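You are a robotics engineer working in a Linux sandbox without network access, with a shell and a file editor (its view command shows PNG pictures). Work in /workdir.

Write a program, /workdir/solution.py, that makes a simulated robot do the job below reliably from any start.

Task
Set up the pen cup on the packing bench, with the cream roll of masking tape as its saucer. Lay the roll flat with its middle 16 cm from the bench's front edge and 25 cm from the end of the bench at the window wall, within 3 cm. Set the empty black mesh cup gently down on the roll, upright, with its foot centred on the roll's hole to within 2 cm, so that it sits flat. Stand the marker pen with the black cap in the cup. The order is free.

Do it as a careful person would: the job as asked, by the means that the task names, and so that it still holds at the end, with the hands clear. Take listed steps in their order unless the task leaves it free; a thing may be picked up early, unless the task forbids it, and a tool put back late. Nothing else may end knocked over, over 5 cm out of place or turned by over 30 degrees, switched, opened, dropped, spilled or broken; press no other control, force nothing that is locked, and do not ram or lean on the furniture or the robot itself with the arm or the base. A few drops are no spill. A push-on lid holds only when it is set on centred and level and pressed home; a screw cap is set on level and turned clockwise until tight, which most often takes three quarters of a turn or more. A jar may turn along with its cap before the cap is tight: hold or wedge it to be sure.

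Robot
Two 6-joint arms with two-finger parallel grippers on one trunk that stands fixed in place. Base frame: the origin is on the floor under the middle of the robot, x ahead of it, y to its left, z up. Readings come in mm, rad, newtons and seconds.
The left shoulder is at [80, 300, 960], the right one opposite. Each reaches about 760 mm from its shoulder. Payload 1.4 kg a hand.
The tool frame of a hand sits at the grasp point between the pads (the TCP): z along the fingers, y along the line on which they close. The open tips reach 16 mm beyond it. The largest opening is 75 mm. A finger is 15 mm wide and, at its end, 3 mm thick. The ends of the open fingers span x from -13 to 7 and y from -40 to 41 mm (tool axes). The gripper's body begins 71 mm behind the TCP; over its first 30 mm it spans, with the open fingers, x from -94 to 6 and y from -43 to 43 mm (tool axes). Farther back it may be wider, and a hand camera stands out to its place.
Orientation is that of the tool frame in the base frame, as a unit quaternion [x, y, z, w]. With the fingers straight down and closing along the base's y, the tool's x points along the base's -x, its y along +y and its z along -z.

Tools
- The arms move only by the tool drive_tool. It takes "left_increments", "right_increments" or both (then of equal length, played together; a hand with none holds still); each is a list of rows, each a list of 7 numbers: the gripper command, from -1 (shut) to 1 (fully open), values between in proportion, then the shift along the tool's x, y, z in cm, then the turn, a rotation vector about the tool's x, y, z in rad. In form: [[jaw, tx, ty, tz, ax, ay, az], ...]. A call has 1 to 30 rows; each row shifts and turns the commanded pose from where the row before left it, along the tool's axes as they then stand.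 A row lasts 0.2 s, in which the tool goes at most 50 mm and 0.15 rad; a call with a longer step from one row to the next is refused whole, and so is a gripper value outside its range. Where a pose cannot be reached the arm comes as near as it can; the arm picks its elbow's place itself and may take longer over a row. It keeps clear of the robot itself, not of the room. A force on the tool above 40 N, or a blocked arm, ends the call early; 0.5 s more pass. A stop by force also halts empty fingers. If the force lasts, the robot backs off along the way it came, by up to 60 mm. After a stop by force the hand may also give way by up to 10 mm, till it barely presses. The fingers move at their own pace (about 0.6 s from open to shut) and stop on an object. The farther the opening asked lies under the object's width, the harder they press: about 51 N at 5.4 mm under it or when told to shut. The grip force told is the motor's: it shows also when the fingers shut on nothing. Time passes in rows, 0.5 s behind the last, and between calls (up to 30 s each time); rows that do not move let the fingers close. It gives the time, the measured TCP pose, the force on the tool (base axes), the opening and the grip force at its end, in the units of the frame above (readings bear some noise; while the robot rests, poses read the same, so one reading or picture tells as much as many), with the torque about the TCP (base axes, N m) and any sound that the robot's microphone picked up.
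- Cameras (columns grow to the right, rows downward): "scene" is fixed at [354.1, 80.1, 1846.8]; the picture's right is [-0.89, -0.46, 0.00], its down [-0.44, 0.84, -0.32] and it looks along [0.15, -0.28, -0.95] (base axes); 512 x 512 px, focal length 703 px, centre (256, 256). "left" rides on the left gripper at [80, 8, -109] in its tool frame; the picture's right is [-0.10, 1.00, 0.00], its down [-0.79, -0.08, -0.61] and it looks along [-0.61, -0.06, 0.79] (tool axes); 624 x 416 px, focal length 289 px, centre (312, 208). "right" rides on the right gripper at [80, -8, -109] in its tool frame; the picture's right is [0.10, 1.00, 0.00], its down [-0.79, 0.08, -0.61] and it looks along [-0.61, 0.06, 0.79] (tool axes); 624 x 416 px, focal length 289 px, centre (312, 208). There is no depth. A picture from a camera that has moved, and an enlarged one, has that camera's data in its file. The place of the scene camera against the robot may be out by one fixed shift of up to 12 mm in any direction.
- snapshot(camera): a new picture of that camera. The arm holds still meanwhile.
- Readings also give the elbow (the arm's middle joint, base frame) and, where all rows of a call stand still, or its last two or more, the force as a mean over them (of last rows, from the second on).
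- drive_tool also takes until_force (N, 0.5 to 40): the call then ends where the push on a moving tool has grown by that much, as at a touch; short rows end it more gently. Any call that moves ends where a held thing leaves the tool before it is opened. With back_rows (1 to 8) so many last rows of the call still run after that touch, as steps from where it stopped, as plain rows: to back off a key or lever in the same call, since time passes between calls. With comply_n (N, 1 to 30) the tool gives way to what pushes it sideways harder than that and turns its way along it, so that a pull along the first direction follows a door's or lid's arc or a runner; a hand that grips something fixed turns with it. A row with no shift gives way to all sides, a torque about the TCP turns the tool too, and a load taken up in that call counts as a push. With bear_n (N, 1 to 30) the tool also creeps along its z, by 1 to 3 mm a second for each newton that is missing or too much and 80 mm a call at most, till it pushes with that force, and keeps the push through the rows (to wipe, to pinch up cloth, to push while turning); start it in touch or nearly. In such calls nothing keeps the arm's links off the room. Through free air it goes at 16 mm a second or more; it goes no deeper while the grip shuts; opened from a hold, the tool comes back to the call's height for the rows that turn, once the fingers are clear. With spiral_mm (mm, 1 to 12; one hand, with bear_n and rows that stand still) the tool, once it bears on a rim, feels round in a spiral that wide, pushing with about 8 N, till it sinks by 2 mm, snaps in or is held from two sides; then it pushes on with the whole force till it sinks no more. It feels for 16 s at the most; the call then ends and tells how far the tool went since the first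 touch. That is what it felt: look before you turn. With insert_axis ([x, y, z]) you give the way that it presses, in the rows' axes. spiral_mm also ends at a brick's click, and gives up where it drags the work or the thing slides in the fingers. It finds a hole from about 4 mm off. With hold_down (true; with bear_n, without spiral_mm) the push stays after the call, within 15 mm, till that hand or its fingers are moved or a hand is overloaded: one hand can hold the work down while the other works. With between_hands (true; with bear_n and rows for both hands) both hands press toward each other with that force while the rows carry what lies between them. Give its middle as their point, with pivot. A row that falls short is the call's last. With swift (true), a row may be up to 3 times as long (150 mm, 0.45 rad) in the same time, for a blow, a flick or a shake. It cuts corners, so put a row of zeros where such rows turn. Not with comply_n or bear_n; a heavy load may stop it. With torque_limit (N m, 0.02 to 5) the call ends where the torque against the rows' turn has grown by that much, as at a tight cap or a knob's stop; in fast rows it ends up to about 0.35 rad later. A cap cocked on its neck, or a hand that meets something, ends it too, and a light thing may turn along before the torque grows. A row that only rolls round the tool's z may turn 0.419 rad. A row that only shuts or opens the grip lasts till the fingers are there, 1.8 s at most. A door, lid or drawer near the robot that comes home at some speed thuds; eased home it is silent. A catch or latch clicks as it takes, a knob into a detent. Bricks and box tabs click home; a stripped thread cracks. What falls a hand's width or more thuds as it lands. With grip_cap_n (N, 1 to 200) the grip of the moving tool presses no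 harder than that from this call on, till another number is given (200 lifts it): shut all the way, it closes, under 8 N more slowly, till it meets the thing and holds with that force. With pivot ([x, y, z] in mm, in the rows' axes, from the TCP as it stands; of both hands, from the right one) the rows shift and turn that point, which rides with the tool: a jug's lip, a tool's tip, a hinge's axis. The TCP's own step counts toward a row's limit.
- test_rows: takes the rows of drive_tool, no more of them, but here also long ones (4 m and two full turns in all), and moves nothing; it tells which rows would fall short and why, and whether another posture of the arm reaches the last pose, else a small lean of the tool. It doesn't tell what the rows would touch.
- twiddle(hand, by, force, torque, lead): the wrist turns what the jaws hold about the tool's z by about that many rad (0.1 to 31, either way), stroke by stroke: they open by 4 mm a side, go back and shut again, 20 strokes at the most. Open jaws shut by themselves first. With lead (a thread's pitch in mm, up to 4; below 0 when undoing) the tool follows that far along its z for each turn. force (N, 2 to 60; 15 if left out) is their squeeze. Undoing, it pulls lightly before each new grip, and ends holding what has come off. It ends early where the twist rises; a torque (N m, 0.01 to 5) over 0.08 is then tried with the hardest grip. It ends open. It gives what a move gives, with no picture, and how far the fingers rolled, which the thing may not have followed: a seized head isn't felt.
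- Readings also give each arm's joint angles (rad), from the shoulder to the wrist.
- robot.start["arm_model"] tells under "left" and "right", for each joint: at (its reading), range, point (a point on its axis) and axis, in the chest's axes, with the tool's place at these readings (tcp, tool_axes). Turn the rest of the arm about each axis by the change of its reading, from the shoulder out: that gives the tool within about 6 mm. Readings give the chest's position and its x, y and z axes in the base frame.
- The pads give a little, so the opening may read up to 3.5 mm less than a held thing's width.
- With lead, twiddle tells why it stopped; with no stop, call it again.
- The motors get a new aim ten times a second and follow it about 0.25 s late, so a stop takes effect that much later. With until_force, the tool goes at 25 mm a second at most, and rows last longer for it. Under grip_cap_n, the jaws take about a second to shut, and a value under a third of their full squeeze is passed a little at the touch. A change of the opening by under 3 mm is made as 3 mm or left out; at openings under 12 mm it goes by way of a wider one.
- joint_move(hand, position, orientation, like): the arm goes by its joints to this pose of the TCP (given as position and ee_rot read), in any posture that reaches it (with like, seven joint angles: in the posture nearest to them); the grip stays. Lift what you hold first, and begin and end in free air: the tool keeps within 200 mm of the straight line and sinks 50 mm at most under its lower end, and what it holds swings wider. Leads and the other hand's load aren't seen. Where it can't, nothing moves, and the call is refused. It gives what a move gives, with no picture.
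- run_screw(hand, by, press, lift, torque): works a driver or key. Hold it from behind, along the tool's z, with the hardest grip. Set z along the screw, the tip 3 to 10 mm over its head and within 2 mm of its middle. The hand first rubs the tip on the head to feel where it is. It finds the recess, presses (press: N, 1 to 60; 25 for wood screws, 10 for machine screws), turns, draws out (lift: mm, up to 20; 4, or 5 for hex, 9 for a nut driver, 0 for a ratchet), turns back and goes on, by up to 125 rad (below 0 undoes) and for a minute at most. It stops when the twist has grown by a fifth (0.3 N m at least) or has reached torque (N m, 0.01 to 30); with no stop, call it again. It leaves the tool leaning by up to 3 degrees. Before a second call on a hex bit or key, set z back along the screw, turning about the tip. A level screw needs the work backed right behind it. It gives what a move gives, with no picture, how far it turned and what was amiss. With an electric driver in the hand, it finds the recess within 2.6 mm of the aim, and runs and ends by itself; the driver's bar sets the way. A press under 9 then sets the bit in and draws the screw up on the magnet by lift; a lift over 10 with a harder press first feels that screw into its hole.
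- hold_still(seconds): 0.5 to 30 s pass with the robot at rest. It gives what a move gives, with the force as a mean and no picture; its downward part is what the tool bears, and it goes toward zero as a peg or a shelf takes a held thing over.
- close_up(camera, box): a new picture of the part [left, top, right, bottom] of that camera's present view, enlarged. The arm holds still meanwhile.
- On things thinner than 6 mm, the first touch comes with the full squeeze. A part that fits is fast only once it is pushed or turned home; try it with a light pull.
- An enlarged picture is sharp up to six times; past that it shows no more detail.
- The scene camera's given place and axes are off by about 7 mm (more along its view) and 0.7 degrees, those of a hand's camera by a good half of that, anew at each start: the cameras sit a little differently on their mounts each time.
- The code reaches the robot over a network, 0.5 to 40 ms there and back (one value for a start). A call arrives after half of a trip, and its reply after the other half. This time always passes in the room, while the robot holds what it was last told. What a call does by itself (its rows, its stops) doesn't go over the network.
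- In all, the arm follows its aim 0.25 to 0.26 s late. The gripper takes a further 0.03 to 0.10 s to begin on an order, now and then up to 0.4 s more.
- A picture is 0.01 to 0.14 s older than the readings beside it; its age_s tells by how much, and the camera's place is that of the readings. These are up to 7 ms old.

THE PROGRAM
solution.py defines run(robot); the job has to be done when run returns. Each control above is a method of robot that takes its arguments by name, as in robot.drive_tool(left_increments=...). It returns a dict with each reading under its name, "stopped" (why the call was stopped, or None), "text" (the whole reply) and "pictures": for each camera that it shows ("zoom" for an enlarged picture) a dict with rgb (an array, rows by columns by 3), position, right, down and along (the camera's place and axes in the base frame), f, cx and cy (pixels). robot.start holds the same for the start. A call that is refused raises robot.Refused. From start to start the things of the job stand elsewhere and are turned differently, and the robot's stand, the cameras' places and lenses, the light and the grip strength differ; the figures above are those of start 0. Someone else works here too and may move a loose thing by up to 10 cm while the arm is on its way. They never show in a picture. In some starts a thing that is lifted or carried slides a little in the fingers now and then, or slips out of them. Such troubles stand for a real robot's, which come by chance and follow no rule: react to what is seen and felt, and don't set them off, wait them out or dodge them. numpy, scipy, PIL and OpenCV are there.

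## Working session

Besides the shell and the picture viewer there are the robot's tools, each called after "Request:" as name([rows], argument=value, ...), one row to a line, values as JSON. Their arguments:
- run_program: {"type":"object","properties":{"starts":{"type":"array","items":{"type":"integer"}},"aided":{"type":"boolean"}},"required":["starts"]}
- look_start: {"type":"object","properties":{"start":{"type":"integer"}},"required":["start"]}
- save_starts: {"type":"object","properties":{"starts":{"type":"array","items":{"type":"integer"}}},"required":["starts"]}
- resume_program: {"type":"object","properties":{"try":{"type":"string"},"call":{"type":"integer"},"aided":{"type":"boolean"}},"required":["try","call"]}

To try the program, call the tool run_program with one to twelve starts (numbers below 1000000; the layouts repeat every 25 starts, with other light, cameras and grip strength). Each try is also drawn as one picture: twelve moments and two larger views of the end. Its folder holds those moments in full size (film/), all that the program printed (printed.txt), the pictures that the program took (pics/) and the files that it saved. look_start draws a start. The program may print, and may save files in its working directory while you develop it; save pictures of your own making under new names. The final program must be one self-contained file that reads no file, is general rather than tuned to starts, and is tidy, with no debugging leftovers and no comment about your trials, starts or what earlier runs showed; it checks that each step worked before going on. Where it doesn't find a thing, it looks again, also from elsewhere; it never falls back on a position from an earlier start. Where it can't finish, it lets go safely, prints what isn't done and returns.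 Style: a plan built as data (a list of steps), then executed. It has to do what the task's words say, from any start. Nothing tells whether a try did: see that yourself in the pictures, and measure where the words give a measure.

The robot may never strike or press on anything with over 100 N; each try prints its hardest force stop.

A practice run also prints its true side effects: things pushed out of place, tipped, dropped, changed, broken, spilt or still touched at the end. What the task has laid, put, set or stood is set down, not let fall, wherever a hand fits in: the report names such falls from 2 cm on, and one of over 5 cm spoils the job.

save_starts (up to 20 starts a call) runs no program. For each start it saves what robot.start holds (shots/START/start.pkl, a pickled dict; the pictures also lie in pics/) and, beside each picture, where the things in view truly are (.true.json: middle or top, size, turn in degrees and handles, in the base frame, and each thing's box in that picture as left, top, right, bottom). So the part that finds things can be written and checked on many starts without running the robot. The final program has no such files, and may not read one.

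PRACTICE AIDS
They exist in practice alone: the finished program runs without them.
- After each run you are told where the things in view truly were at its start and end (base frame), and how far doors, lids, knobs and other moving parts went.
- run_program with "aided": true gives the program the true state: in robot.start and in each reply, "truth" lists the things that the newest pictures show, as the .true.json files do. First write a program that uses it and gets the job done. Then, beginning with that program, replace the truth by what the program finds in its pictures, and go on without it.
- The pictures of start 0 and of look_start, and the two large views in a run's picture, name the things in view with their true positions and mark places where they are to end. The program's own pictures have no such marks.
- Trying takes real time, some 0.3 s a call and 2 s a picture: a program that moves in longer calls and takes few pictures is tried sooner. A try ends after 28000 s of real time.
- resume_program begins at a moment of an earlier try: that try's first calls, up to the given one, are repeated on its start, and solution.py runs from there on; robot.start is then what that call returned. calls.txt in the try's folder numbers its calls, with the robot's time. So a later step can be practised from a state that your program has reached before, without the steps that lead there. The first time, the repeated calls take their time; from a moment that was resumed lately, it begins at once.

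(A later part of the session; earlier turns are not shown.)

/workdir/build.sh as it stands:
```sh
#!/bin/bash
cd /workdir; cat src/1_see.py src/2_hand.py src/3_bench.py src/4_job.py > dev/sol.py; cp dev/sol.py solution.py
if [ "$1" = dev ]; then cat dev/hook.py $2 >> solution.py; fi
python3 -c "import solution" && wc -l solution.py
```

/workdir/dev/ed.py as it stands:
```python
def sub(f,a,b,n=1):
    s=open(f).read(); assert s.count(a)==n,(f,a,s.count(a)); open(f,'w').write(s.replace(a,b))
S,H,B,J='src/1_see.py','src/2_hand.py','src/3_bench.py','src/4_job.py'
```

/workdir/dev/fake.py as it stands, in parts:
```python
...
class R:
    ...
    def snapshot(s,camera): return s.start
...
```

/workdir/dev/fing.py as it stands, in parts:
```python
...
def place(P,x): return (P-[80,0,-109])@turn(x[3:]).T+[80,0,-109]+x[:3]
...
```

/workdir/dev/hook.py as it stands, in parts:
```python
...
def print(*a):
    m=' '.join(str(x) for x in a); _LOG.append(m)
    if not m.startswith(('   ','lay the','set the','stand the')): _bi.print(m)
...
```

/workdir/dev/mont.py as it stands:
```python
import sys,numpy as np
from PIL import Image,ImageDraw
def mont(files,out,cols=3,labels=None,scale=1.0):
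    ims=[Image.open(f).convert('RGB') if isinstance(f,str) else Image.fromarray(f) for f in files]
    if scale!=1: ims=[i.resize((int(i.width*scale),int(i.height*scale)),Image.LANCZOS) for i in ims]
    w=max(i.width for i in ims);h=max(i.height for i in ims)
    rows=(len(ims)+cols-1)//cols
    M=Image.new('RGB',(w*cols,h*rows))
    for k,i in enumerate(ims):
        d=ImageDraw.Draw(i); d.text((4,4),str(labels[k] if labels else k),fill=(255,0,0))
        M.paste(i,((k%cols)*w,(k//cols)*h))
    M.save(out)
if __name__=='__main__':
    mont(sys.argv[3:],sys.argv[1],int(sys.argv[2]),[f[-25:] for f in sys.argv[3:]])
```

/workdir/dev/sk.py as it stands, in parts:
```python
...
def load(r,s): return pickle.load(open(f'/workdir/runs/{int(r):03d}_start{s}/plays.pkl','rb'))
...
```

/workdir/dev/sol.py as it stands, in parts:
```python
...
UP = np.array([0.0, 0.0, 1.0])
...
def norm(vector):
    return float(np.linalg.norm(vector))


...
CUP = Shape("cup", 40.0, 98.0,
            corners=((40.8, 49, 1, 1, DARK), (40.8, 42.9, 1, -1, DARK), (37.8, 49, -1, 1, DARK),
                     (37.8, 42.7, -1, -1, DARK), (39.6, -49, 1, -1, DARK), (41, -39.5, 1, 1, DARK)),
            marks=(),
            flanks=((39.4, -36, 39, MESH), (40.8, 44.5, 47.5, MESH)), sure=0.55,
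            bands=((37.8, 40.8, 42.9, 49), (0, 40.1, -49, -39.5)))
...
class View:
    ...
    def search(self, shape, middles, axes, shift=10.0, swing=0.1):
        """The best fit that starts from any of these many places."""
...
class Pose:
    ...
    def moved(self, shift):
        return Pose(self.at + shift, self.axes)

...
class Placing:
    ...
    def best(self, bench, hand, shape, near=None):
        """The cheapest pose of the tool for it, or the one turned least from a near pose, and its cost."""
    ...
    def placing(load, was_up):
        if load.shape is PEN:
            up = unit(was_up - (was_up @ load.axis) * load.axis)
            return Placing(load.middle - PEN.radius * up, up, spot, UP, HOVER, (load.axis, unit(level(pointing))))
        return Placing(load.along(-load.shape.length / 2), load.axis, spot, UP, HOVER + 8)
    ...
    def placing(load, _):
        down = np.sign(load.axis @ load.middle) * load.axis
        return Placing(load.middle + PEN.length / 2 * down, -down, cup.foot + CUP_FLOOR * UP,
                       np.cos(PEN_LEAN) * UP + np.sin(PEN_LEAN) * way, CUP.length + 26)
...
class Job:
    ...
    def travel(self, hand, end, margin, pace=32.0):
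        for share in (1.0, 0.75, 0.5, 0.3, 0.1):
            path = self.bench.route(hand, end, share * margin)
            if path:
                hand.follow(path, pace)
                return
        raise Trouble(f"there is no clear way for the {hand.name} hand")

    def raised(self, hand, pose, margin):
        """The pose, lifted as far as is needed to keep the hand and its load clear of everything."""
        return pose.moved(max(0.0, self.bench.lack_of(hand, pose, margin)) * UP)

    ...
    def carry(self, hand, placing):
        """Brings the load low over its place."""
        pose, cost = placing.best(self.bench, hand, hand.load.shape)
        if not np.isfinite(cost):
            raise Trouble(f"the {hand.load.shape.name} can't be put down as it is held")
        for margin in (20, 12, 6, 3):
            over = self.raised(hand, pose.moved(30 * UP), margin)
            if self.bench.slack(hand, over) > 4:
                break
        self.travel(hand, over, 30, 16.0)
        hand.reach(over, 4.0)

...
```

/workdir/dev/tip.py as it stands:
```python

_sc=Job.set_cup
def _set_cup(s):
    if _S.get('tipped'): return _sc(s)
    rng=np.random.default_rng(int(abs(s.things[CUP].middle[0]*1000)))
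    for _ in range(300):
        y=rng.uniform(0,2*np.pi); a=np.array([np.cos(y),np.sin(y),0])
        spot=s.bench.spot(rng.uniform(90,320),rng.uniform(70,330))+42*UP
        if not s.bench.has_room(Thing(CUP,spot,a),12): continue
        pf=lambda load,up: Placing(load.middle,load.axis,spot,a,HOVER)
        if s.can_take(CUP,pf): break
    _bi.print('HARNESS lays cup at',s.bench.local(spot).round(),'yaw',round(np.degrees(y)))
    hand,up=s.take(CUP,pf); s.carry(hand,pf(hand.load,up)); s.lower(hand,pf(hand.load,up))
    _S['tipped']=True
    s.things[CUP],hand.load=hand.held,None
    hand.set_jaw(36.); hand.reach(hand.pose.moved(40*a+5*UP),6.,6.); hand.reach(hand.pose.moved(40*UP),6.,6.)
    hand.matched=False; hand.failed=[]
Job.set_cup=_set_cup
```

```bash
cd /workdir; sed -n 66,75p runs/023_start137/calls.txt | tr '\n' ';'; cat > solution.py <<'EOF'
def run(robot):
    for k in range(4):
        r=robot.snapshot(camera='scene')
        print(round(r['t'],1),r['right_position'],[(t['name'],t['centre']) for t in r['truth'] if t['name'] in('masking tape','pen pot')])
        robot.hold_still(seconds=0.6)
EOF
```

```text
66 67.8 s drive_tool;67 69.2 s drive_tool;68 69.2 s snapshot;69 69.4 s snapshot;70 73.2 s drive_tool;71 74.2 s drive_tool;72 74.9 s drive_tool;73 74.9 s snapshot;74 75.1 s snapshot;75 77.4 s drive_tool;
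```

Request:
resume_program(try="023_start137", call=70, aided=true)

```text
start 137: the program crashed; ended at 73 s after 1 calls; force stops 0; side effects: pen pot is still touched; picture: runs/028_start137/film.png
truly, at the start (base frame, mm): masking tape middle [445.0, -238.0, 862.0], turned -15.0 degrees; pen pot middle [700.0, -222.0, 899.0], turned 178.0 degrees; marker pen middle [419.0, 70.0, 859.0], turned -102.0 degrees; pick-up card middle [530.0, 130.0, 850.0], turned -86.0 degrees; rubber stamp middle [690.0, 150.0, 889.0], turned -82.0 degrees; calculator middle [539.0, 65.0, 600.0], turned -60.0 degrees; top drawer middle [611.0, 30.0, 641.0], slid to 0.0 (shut 0.0, open 328.0); parcel scale middle [805.0, 400.0, 1060.0], turned -90.0 degrees
truly, at the end (base frame, mm): masking tape middle [515.0, -2.0, 862.0], turned 4.0 degrees; pen pot middle [574.0, -70.0, 910.0], turned -175.0 degrees; marker pen middle [419.0, 70.0, 859.0], turned -102.0 degrees; pick-up card middle [530.0, 130.0, 850.0], turned -86.0 degrees; rubber stamp middle [690.0, 150.0, 889.0], turned -82.0 degrees; tape dispenser middle [850.0, -180.0, 886.0], turned 0.0 degrees; parcel scale tare button middle [606.0, 340.0, 914.0], slid to -0.0 (shut 0.0, open 2.0); top drawer middle [611.0, 30.0, 641.0], slid to 0.0 (shut 0.0, open 328.0); ink pad middle [854.0, 130.0, 857.0], turned -90.0 degrees; ink pad lid middle [927.0, 130.0, 865.0], turned to 170.0 degrees (shut 0.0, open 170.0)
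truly, parts that move: top drawer slides from 0 (shut) to 328 (open) mm: 0 at the start, 0 to 0 on the way, 0 at the end; parcel scale tare button slides from 0 (shut) to 2 (open) mm: -0 at the start, -0 to -0 on the way, -0 at the end; ink pad lid turns from 0 (shut) to 170 (open) degrees: 170 at the start, 170 to 170 on the way, 170 at the end
Traceback (most recent call last):
  File "solution.py", line 4, in run
    print(round(r['t'],1),r['right_position'],[(t['name'],t['centre']) for t in r['truth'] if t['name'] in('masking tape','pen pot')])
                ~^^^^^
KeyError: 't'
```

```bash
cd /workdir; cat > solution.py <<'EOF'
def run(robot):
    print([l for l in robot.start['text'].split('\n') if not l.startswith(('left','chest'))])
    r=robot.snapshot(camera='scene')
    print([(t['name'],t['centre'],t['tilt']) for t in r['truth'] if t['name'] in('masking tape','pen pot')])
EOF
python3 - <<'EOF'
import json,glob
for n in ('064','068','072','078','084','089'):
    j=json.load(open(f'runs/023_start137/pics/{n}_right.json')); print(n,{k:j[k] for k in ('position','along') if k in j})
EOF
```

```text
064 {'position': [463.0, -235.9, 1001.2], 'along': [0.9701, 0.2406, -0.0305]}
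068 {'position': [565.2, -268.7, 992.5], 'along': [0.9964, 0.0826, 0.019]}
072 {'position': [565.6, -270.1, 968.0], 'along': [0.9968, 0.0795, -0.0068]}
078 {'position': [561.8, -273.4, 982.0], 'along': [0.9974, 0.0718, -0.002]}
084 {'position': [451.6, -141.3, 1012.7], 'along': [0.9111, 0.4121, -0.0104]}
089 {'position': [409.4, -121.2, 1017.0], 'along': [0.829, 0.5592, 0.0053]}
```

Request:
resume_program(try="023_start137", call=70, aided=true)

```text
start 137: the program ran to its end; ended at 73 s after 1 calls; force stops 0; side effects: pen pot is still touched; picture: runs/029_start137/film.png
truly, at the start (base frame, mm): masking tape middle [445.0, -238.0, 862.0], turned -15.0 degrees; pen pot middle [700.0, -222.0, 899.0], turned 178.0 degrees; marker pen middle [419.0, 70.0, 859.0], turned -102.0 degrees; pick-up card middle [530.0, 130.0, 850.0], turned -86.0 degrees; rubber stamp middle [690.0, 150.0, 889.0], turned -82.0 degrees; calculator middle [539.0, 65.0, 600.0], turned -60.0 degrees; top drawer middle [611.0, 30.0, 641.0], slid to 0.0 (shut 0.0, open 328.0); parcel scale middle [805.0, 400.0, 1060.0], turned -90.0 degrees
truly, at the end (base frame, mm): masking tape middle [515.0, -2.0, 862.0], turned 4.0 degrees; pen pot middle [574.0, -70.0, 910.0], turned -175.0 degrees; marker pen middle [419.0, 70.0, 859.0], turned -102.0 degrees; pick-up card middle [530.0, 130.0, 850.0], turned -86.0 degrees; rubber stamp middle [690.0, 150.0, 889.0], turned -82.0 degrees; tape dispenser middle [850.0, -180.0, 886.0], turned 0.0 degrees; parcel scale tare button middle [606.0, 340.0, 914.0], slid to -0.0 (shut 0.0, open 2.0); top drawer middle [611.0, 30.0, 641.0], slid to 0.0 (shut 0.0, open 328.0); ink pad middle [854.0, 130.0, 857.0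], turned -90.0 degrees; ink pad lid middle [927.0, 130.0, 865.0], turned to 170.0 degrees (shut 0.0, open 170.0)
truly, parts that move: top drawer slides from 0 (shut) to 328 (open) mm: 0 at the start, 0 to 0 on the way, 0 at the end; parcel scale tare button slides from 0 (shut) to 2 (open) mm: -0 at the start, -0 to -0 on the way, -0 at the end; ink pad lid turns from 0 (shut) to 170 (open) degrees: 170 at the start, 170 to 170 on the way, 170 at the end
['t: 73.2', 'right_position: [576.4, -92.7, 991.2]', 'right_ee_rot: [-0.157, 0.896, 0.076, 0.409]', 'right_wrist_force: [3.5, 1.4, -1.5]', 'right_moment: [-0.01, -0.03, -0.05]', 'right_opening: 1.6', 'right_finger_force: 57.0', 'right_joint angles: [0.386, 0.52, 0.0, 1.321, 0.44, 1.592, 0.028]', 'right_elbow: [199.9, -243.0, 1188.9]', "right joints allow a turn about the tool's z of: [1.92, -2.094]"]
[('masking tape', [515.0, -2.0, 862.0], 0), ('pen pot', [574.0, -70.0, 910.0], 11)]
```

```bash
cd /workdir && cp good_022.py solution.py; python3 - <<'EOF'
import sys; sys.path.insert(0,'dev')
from mont import mont
d='runs/023_start137/pics/'
fs=[d+n+'_right.png' for n in ('072','078','084','089')]
mont(fs,'view/a.png',2,[f[-13:] for f in fs])
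EOF
sed -n 58,72p runs/023_start137/calls.txt | tr '\n' ';'; grep -v '^      ' runs/027_start137/log.txt | cut -c1-200 | sed -n '2,16p'
```

```text
58 60.5 s drive_tool;59 61.2 s drive_tool;60 61.2 s snapshot;61 62.9 s drive_tool;62 63.6 s drive_tool;63 63.7 s snapshot;64 64.8 s drive_tool;65 65.9 s drive_tool;66 67.8 s drive_tool;67 69.2 s drive_tool;68 69.2 s snapshot;69 69.4 s snapshot;70 73.2 s drive_tool;71 74.2 s drive_tool;72 74.9 s drive_tool;set the cup on the roll
   [10 t52] choose: right tilt 52 turn 10 side 1
   [14 t60] recheck: saw roll cup pen
   [14 t60] match: right cup d[ 8.4 18.7 12.9] 4.1deg bias [ 5.1 14.5  8.2] twist [ 1.9  3.  -2. ] mounts 2
   [14 t60] choose: right tilt 50 turn 350 side -1
   [17 t64] match: right cup d[ 0.4 -6.1  1.8] 0.8deg bias [5.9 7.5 9.6] twist [ 2.2  2.6 -2.5] mounts 3
   [18 t66] sink: miss [-1.3  2.3 -3.9] [-0.7  1.6 -0.3] lag [ -4.4   1.7 -14.4] F 0.9
   [19 t66] match: right cup d[-0.4  0.6  1.4] 0.3deg bias [ 5.3  8.  10.9] twist [ 2.4  2.8 -2.6] mounts 4
   [21 t67] sink: miss [0.8 1.  0.5] [-0.7  1.  -0.4] lag [ -3.3   1.8 -12.7] F 1.3
   [22 t69] set_jaw: 0 -> 5.5
   [25 t72] check_load: [30.8 36.9 33.8] [-0.748, -0.009, -0.663] tilt 0.8 err [-1.9  0.4 -0.1] open 5.3 TRUE roll[557, -50, 862]t0 cup[702, -224, 926]t1 pen[419, 70, 859]t0
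   [26 t72] recheck: saw roll pen
   [30 t78] check_load: [30.3 43.6 40.6] [-0.712, -0.127, -0.69] tilt 7.1 err [-5.3  7.7 -0.3] open 4.4 TRUE roll[557, -50, 862]t0 cup[570, -50, 950]t7 pen[419, 70, 859]t0
   [31 t78] recheck: saw roll pen
   [36 t83] reach: miss [ 0.3  0.7 -2.7] [-0.4  0.4  0.1] lag [ -5.5  -1.7 -12. ]
```

View /workdir/view/a.png

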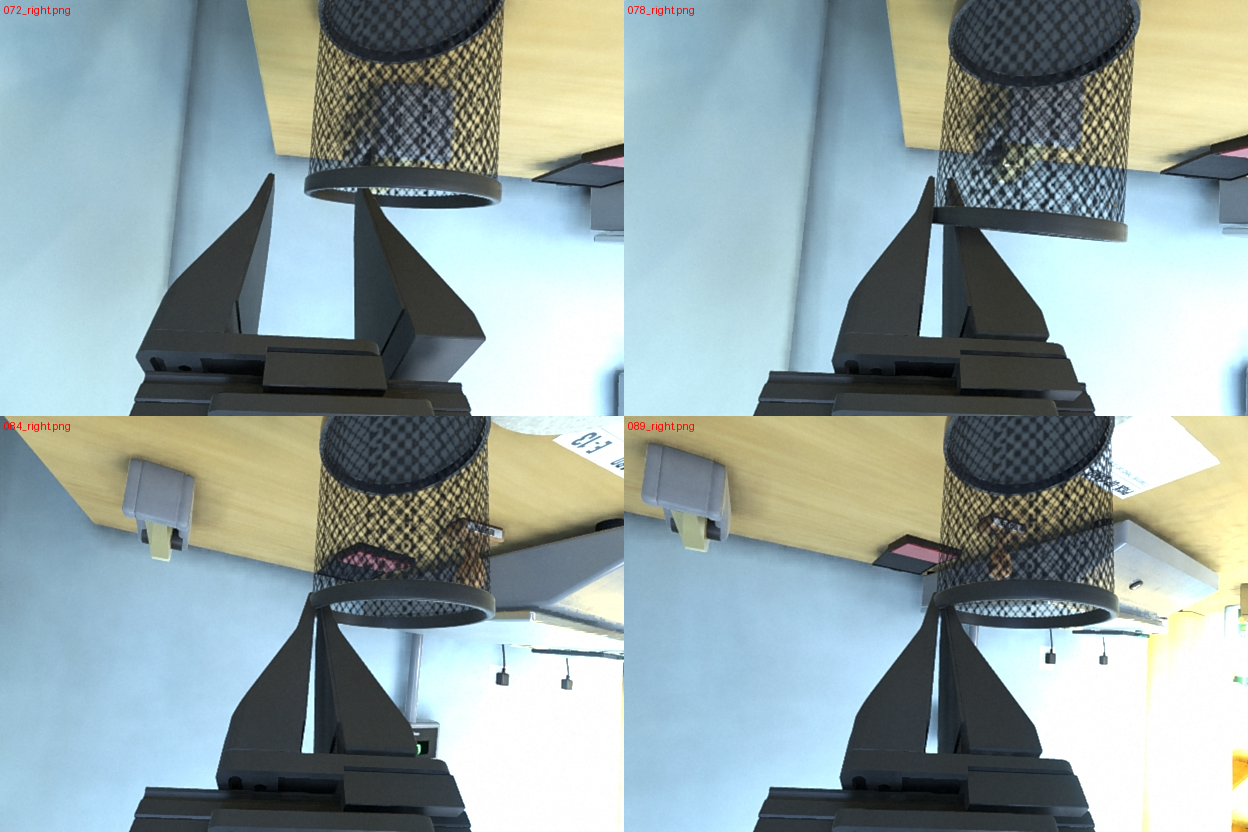

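```bash
cd /workdir && cat > solution.py <<'EOF'
def run(robot):
    print([l for l in robot.start['text'].split('\n') if l.startswith(('t:','right_pos','right_ee','right_open'))])
    r=robot.snapshot(camera='scene')
    print([(t['name'],t['centre'],t['tilt']) for t in r['truth'] if t['name'] in('masking tape','pen pot')])
EOF
cat > /tmp/slides.py <<'EOF'
import glob,re,numpy as np
rows=[]
for f in sorted(glob.glob('/workdir/runs/0*/log.txt')):
    if int(f.split('/')[3][:3])<11: continue
    prev=None
    for l in open(f):
        if 'set_jaw: 0' in l: prev=None
        m=re.search(r'check_load: \[(.*?)\] \[(.*?)\] tilt (\S+).*open (\S+)',l)
        if m:
            p=np.array(m.group(1).split(),float); a=np.array(m.group(2).split(','),float); o=float(m.group(4))
            kind='cup' if o<10 else 'pen' if abs(a[0])>0.85 and abs(p[1])<10 else 'roll'
            if prev is not None: rows.append((kind,f.split('/')[3],np.linalg.norm(p-prev[0]),-(p-prev[0])@prev[1],np.degrees(np.arccos(min(1,a@prev[1]/np.linalg.norm(a)/np.linalg.norm(prev[1])))),prev[2],o))
            prev=p,a,o
for k in ('roll','cup','pen'):
    r=[x for x in rows if x[0]==k]; print(k,len(r))
    for x in r:
        if x[2]>4: print('  ',x[1],'%.1f down %.1f turn %.1f open %.1f->%.1f'%x[2:])
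EOF
python3 /tmp/slides.py
```

```text
roll 48
   011_start18 5.6 down 5.6 turn 4.1 open 16.4->15.6
cup 64
   014_start34 8.2 down 1.7 turn 5.7 open 7.3->5.6
   015_start37 12.4 down 7.4 turn 5.9 open 6.2->4.6
   015_start37 4.9 down 1.5 turn 4.7 open 3.7->3.1
   027_start137 9.6 down 4.2 turn 7.2 open 5.3->4.4
pen 107
   011_start22 6.4 down -1.5 turn 4.3 open 15.6->15.6
   013_start28 4.2 down -1.2 turn 1.7 open 15.6->15.6
   013_start31 7.0 down 1.6 turn 3.9 open 16.7->16.7
   014_start41 5.0 down -1.5 turn 3.0 open 15.6->15.6
```

Request:
resume_program(try="023_start137", call=72, aided=true)

```text
start 137: the program ran to its end; ended at 74 s after 1 calls; force stops 0; side effects: none; picture: runs/030_start137/film.png
truly, at the start (base frame, mm): masking tape middle [445.0, -238.0, 862.0], turned -15.0 degrees; pen pot middle [700.0, -222.0, 899.0], turned 178.0 degrees; marker pen middle [419.0, 70.0, 859.0], turned -102.0 degrees; pick-up card middle [530.0, 130.0, 850.0], turned -86.0 degrees; rubber stamp middle [690.0, 150.0, 889.0], turned -82.0 degrees; calculator middle [539.0, 65.0, 600.0], turned -60.0 degrees; top drawer middle [611.0, 30.0, 641.0], slid to 0.0 (shut 0.0, open 328.0); parcel scale middle [805.0, 400.0, 1060.0], turned -90.0 degrees
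truly, at the end (base frame, mm): masking tape middle [555.0, -49.0, 862.0], turned 9.0 degrees; pen pot middle [637.0, -120.0, 899.0], turned -149.0 degrees; marker pen middle [419.0, 70.0, 859.0], turned -102.0 degrees; tape dispenser middle [850.0, -180.0, 886.0], turned 0.0 degrees; pick-up card middle [530.0, 130.0, 850.0], turned -86.0 degrees; rubber stamp middle [690.0, 150.0, 889.0], turned -82.0 degrees; parcel scale tare button middle [606.0, 340.0, 914.0], slid to -0.0 (shut 0.0, open 2.0); ink pad middle [854.0, 130.0, 857.0], turned -90.0 degrees; top drawer middle [611.0, 30.0, 641.0], slid to 0.0 (shut 0.0, open 328.0); ink pad lid middle [927.0, 130.0, 865.0], turned to 170.0 degrees (shut 0.0, open 170.0)
truly, parts that move: top drawer slides from 0 (shut) to 328 (open) mm: 0 at the start, 0 to 0 on the way, 0 at the end; parcel scale tare button slides from 0 (shut) to 2 (open) mm: -0 at the start, -0 to -0 on the way, -0 at the end; ink pad lid turns from 0 (shut) to 170 (open) degrees: 170 at the start, 170 to 170 on the way, 170 at the end
['t: 74.5', 'right_position: [617.5, -137.6, 1010.2]', 'right_ee_rot: [-0.109, 0.886, 0.071, 0.445]', 'right_opening: 0.0']
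[('masking tape', [555.0, -49.0, 862.0], 0), ('pen pot', [637.0, -120.0, 899.0], 0)]
```

```bash
cd /workdir; python3 - <<'EOF'
import sys; sys.path.insert(0,'dev')
from ed import *
sub(J,'''        """Brings the load low over its place."""
        pose, cost = placing.best(self.bench, hand, hand.load.shape)
''','''        """Brings the load low over its place. The cup has to pass the roll even if it slides in the fingers."""
        height = 40 if hand.load.shape is CUP else 30
        pose, cost = placing.best(self.bench, hand, hand.load.shape)
''')
sub(J,'over = self.raised(hand, pose.moved(30 * UP), margin)','over = self.raised(hand, pose.moved(height * UP), margin)')
sub(J,'self.travel(hand, over, 30, 16.0)','self.travel(hand, over, height, 16.0)')
EOF
./build.sh dev dev/tip.py; grep -n "def carry" -A16 dev/sol.py | tail -17
```

```text
1635 solution.py
1297:    def carry(self, hand, placing):
1298-        """Brings the load low over its place. The cup has to pass the roll even if it slides in the fingers."""
1299-        height = 40 if hand.load.shape is CUP else 30
1300-        pose, cost = placing.best(self.bench, hand, hand.load.shape)
1301-        if not np.isfinite(cost):
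1302-            raise Trouble(f"the {hand.load.shape.name} can't be put down as it is held")
1303-        for margin in (20, 12, 6, 3):
1304-            over = self.raised(hand, pose.moved(height * UP), margin)
1305-            if self.bench.slack(hand, over) > 4:
1306-                break
1307-        self.travel(hand, over, height, 16.0)
1308-        hand.reach(over, 4.0)
1309-
1310-    def lower(self, hand, placing):
1311-        """Lowers the load until its place bears it."""
1312-        shape = hand.load.shape
1313-        pose, _ = placing.best(self.bench, hand, shape, near=hand.pose)
```

Request:
run_program(starts=[54,55,57,66,71,73], aided=true)

```text
start 54: the program ran to its end; ended at 265 s after 225 calls; force stops 0; side effects: none; picture: runs/031_start54/film.png
truly, at the start (base frame, mm): masking tape middle [490.0, -133.0, 862.0], turned 3.0 degrees; pen pot middle [679.0, -91.0, 899.0], turned -10.0 degrees; marker pen middle [360.0, -28.0, 859.0], turned -88.0 degrees; parcel scale tare button middle [506.0, 340.0, 914.0], slid to -0.0 (shut 0.0, open 2.0); pick-up card middle [430.0, 130.0, 850.0], turned -86.0 degrees; rubber stamp middle [590.0, 150.0, 889.0], turned -82.0 degrees; parcel scale middle [705.0, 400.0, 1060.0], turned -90.0 degrees; tape dispenser middle [750.0, -180.0, 886.0], turned 0.0 degrees; ink pad middle [754.0, 130.0, 857.0], turned -90.0 degrees
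truly, at the end (base frame, mm): masking tape middle [452.0, -50.0, 862.0], turned 9.0 degrees; pen pot middle [462.0, -48.0, 924.0], turned -2.0 degrees; marker pen middle [481.0, -43.0, 946.0], turned -161.0 degrees; parcel scale tare button middle [506.0, 340.0, 914.0], slid to -0.0 (shut 0.0, open 2.0); pick-up card middle [430.0, 130.0, 850.0], turned -86.0 degrees; rubber stamp middle [590.0, 150.0, 889.0], turned -82.0 degrees; parcel scale middle [705.0, 400.0, 1060.0], turned -90.0 degrees
truly, parts that move: parcel scale tare button slides from 0 (shut) to 2 (open) mm: -0 at the start, -0 to -0 on the way, -0 at the end; ink pad lid turns from 0 (shut) to 170 (open) degrees: 170 at the start, 170 to 170 on the way, 170 at the end; top drawer slides from 0 (shut) to 328 (open) mm: 0 at the start, 0 to 0 on the way, 0 at the end
HARNESS lays cup at [255. 130.] yaw 250
all done
cpu 47.2 calls 225 pics 78

start 55: the program ran to its end; ended at 244 s after 204 calls; force stops 0; side effects: pen pot tipped; picture: runs/031_start55/film.png
truly, at the start (base frame, mm): masking tape middle [529.0, -244.0, 862.0], turned -68.0 degrees; pen pot middle [710.0, -66.0, 899.0], turned -152.0 degrees; marker pen middle [420.0, 47.0, 859.0], turned -114.0 degrees; pick-up card middle [530.0, 130.0, 850.0], turned -86.0 degrees; rubber stamp middle [690.0, 150.0, 889.0], turned -82.0 degrees; top drawer middle [611.0, 30.0, 641.0], slid to 0.0 (shut 0.0, open 328.0); parcel scale middle [805.0, 400.0, 1060.0], turned -90.0 degrees
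truly, at the end (base frame, mm): masking tape middle [554.0, -48.0, 862.0], turned -48.0 degrees; pen pot middle [716.0, -235.0, 890.0], turned 177.0 degrees; marker pen middle [420.0, 47.0, 859.0], turned -114.0 degrees; pick-up card middle [530.0, 130.0, 850.0], turned -86.0 degrees
truly, parts that move: top drawer slides from 0 (shut) to 328 (open) mm: 0 at the start, 0 to 0 on the way, 0 at the end; ink pad lid turns from 0 (shut) to 170 (open) degrees: 170 at the start, 170 to 170 on the way, 170 at the end; parcel scale tare button slides from 0 (shut) to 2 (open) mm: -0 at the start, -0 to -0 on the way, -0 at the end; second drawer slides from 0 (shut) to 328 (open) mm: 0 at the start, 0 to 0 on the way, 0 at the end
HARNESS lays cup at [281. 144.] yaw 105
the right hand doesn't get where it is sent
HARNESS lays cup at [299.  92.] yaw 261
the fingers met something over the cup
the right hand was stopped: stopped in row 5 (right hand): the held thing left the tool; the commanded pose is now the measured one
no hand can take the cup where it is
no hand can take the cup where it is
no hand can take the cup where it is
not done: set the cup on the roll
not done: stand the pen in the cup
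cpu 55.9 calls 204 pics 75

start 57: the program ran to its end; ended at 254 s after 201 calls; force stops 0; side effects: none; picture: runs/031_start57/film.png
truly, at the start (base frame, mm): masking tape middle [527.0, -220.0, 862.0], turned -92.0 degrees; pen pot middle [710.0, -45.0, 899.0], turned -83.0 degrees; marker pen middle [449.0, 10.0, 859.0], turned 71.0 degrees; parcel scale tare button middle [606.0, 340.0, 914.0], slid to -0.0 (shut 0.0, open 2.0); pick-up card middle [530.0, 130.0, 850.0], turned -86.0 degrees; rubber stamp middle [690.0, 150.0, 889.0], turned -82.0 degrees; top drawer middle [611.0, 30.0, 641.0], slid to 0.0 (shut 0.0, open 328.0); parcel scale middle [805.0, 400.0, 1060.0], turned -90.0 degrees
truly, at the end (base frame, mm): masking tape middle [554.0, -52.0, 862.0], turned -69.0 degrees; pen pot middle [568.0, -47.0, 924.0], turned -135.0 degrees; marker pen middle [588.0, -41.0, 946.0], turned -161.0 degrees; parcel scale tare button middle [606.0, 340.0, 914.0], slid to -0.0 (shut 0.0, open 2.0); pick-up card middle [530.0, 130.0, 850.0], turned -86.0 degrees
truly, parts that move: parcel scale tare button slides from 0 (shut) to 2 (open) mm: -0 at the start, -0 to -0 on the way, -0 at the end; top drawer slides from 0 (shut) to 328 (open) mm: 0 at the start, 0 to 0 on the way, 0 at the end; ink pad lid turns from 0 (shut) to 170 (open) degrees: 170 at the start, 170 to 170 on the way, 170 at the end; second drawer slides from 0 (shut) to 328 (open) mm: 0 at the start, 0 to 0 on the way, 0 at the end
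the roll has been moved by 69 mm
HARNESS lays cup at [223.  91.] yaw 240
all done
cpu 35.0 calls 201 pics 65

start 66: the program ran to its end; ended at 278 s after 247 calls; force stops 0; side effects: none; picture: runs/031_start66/film.png
truly, at the start (base frame, mm): masking tape middle [481.0, -273.0, 862.0], turned 7.0 degrees; pen pot middle [681.0, -138.0, 899.0], turned -11.0 degrees; marker pen middle [380.0, -95.0, 859.0], turned 106.0 degrees; pick-up card middle [480.0, 80.0, 850.0], turned -86.0 degrees; rubber stamp middle [640.0, 100.0, 889.0], turned -82.0 degrees; parcel scale middle [755.0, 350.0, 1060.0], turned -90.0 degrees; top drawer middle [561.0, -20.0, 641.0], slid to 0.0 (shut 0.0, open 328.0); tape dispenser middle [800.0, -230.0, 886.0], turned 0.0 degrees
truly, at the end (base frame, mm): masking tape middle [501.0, -100.0, 862.0], turned 23.0 degrees; pen pot middle [509.0, -101.0, 924.0], turned 29.0 degrees; marker pen middle [527.0, -100.0, 946.0], turned -172.0 degrees; pick-up card middle [480.0, 80.0, 850.0], turned -86.0 degrees
truly, parts that move: top drawer slides from 0 (shut) to 328 (open) mm: 0 at the start, 0 to 0 on the way, 0 at the end; ink pad lid turns from 0 (shut) to 170 (open) degrees: 170 at the start, 170 to 170 on the way, 170 at the end; parcel scale tare button slides from 0 (shut) to 2 (open) mm: -0 at the start, -0 to -0 on the way, -0 at the end; second drawer slides from 0 (shut) to 328 (open) mm: 0 at the start, 0 to 0 on the way, 0 at the end
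HARNESS lays cup at [315. 286.] yaw 260
all done
cpu 37.4 calls 247 pics 72

start 71: the program ran to its end; ended at 340 s after 279 calls; force stops 0; side effects: none; picture: runs/031_start71/film.png
truly, at the start (base frame, mm): masking tape middle [459.0, -133.0, 862.0], turned 1.0 degrees; pen pot middle [585.0, -218.0, 899.0], turned -59.0 degrees; marker pen middle [366.0, 63.0, 859.0], turned 91.0 degrees; pick-up card middle [430.0, 130.0, 850.0], turned -86.0 degrees; rubber stamp middle [590.0, 150.0, 889.0], turned -82.0 degrees; parcel scale middle [705.0, 400.0, 1060.0], turned -90.0 degrees; tape dispenser middle [750.0, -180.0, 886.0], turned 0.0 degrees; ink pad middle [754.0, 130.0, 857.0], turned -90.0 degrees
truly, at the end (base frame, mm): masking tape middle [452.0, -59.0, 862.0], turned 1.0 degrees; pen pot middle [458.0, -55.0, 924.0], turned -121.0 degrees; marker pen middle [477.0, -48.0, 945.0], turned -128.0 degrees; parcel scale tare button middle [506.0, 340.0, 914.0], slid to -0.0 (shut 0.0, open 2.0); pick-up card middle [430.0, 130.0, 850.0], turned -86.0 degrees; rubber stamp middle [590.0, 150.0, 889.0], turned -82.0 degrees; parcel scale middle [705.0, 400.0, 1060.0], turned -90.0 degrees
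truly, parts that move: parcel scale tare button slides from 0 (shut) to 2 (open) mm: -0 at the start, -0 to -0 on the way, -0 at the end; top drawer slides from 0 (shut) to 328 (open) mm: 0 at the start, 0 to 0 on the way, 0 at the end; ink pad lid turns from 0 (shut) to 170 (open) degrees: 170 at the start, 170 to 170 on the way, 170 at the end
the right hand was stopped: stopped in row 1 (right hand): the held thing left the tool; the commanded pose is now the measured one
HARNESS lays cup at [147.  84.] yaw 54
the right hand doesn't get where it is sent
the right hand doesn't get where it is sent
no hand can take the cup where it is
no hand can take the cup where it is
the hand doesn't see the pen
all done
cpu 60.9 calls 279 pics 92

start 73: the program ran to its end; ended at 290 s after 230 calls; force stops 0; side effects: none; picture: runs/031_start73/film.png
truly, at the start (base frame, mm): masking tape middle [337.0, -169.0, 862.0], turned 180.0 degrees; pen pot middle [620.0, -78.0, 899.0], turned -129.0 degrees; marker pen middle [341.0, 81.0, 859.0], turned -95.0 degrees; parcel scale tare button middle [506.0, 340.0, 914.0], slid to -0.0 (shut 0.0, open 2.0); pick-up card middle [430.0, 130.0, 850.0], turned -86.0 degrees; rubber stamp middle [590.0, 150.0, 889.0], turned -82.0 degrees; parcel scale middle [705.0, 400.0, 1060.0], turned -90.0 degrees; tape dispenser middle [750.0, -180.0, 886.0], turned 0.0 degrees; ink pad middle [754.0, 130.0, 857.0], turned -90.0 degrees
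truly, at the end (base frame, mm): masking tape middle [455.0, -51.0, 862.0], turned -176.0 degrees; pen pot middle [464.0, -52.0, 924.0], turned -148.0 degrees; marker pen middle [485.0, -51.0, 946.0], turned -164.0 degrees; parcel scale tare button middle [506.0, 342.0, 914.0], slid to -0.0 (shut 0.0, open 2.0); pick-up card middle [430.0, 130.0, 850.0], turned -86.0 degrees; rubber stamp middle [590.0, 150.0, 889.0], turned -82.0 degrees; parcel scale middle [704.0, 401.0, 1060.0], turned -90.0 degrees
truly, parts that move: parcel scale tare button slides from 0 (shut) to 2 (open) mm: -0 at the start, -0 to -0 on the way, -0 at the end; top drawer slides from 0 (shut) to 328 (open) mm: 0 at the start, 0 to 0 on the way, 0 at the end; ink pad lid turns from 0 (shut) to 170 (open) degrees: 170 at the start, 170 to 170 on the way, 170 at the end
HARNESS lays cup at [299. 273.] yaw 56
the left hand doesn't get where it is sent
the left hand doesn't get where it is sent
the left hand doesn't get where it is sent
all done
cpu 54.6 calls 230 pics 80
```

```bash
cd /workdir && ls && ls runs | tail -20 && wc -l src/*.py
```

```text
build.sh
cand_022.py
dev
good_016.py
good_022.py
pics
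runs
shots
solution.py
src
src_011
src_013
src_017
src_022
start0
view
023_start146
023_start147
024_start137
025_start137
026_start50
026_start51
026_start53
026_start54
026_start61
026_start63
027_start137
028_start137
029_start137
030_start137
031_start54
031_start55
031_start57
031_start66
031_start71
031_start73
  373 src/1_see.py
  286 src/2_hand.py
  265 src/3_bench.py
  579 src/4_job.py
 1503 total
```

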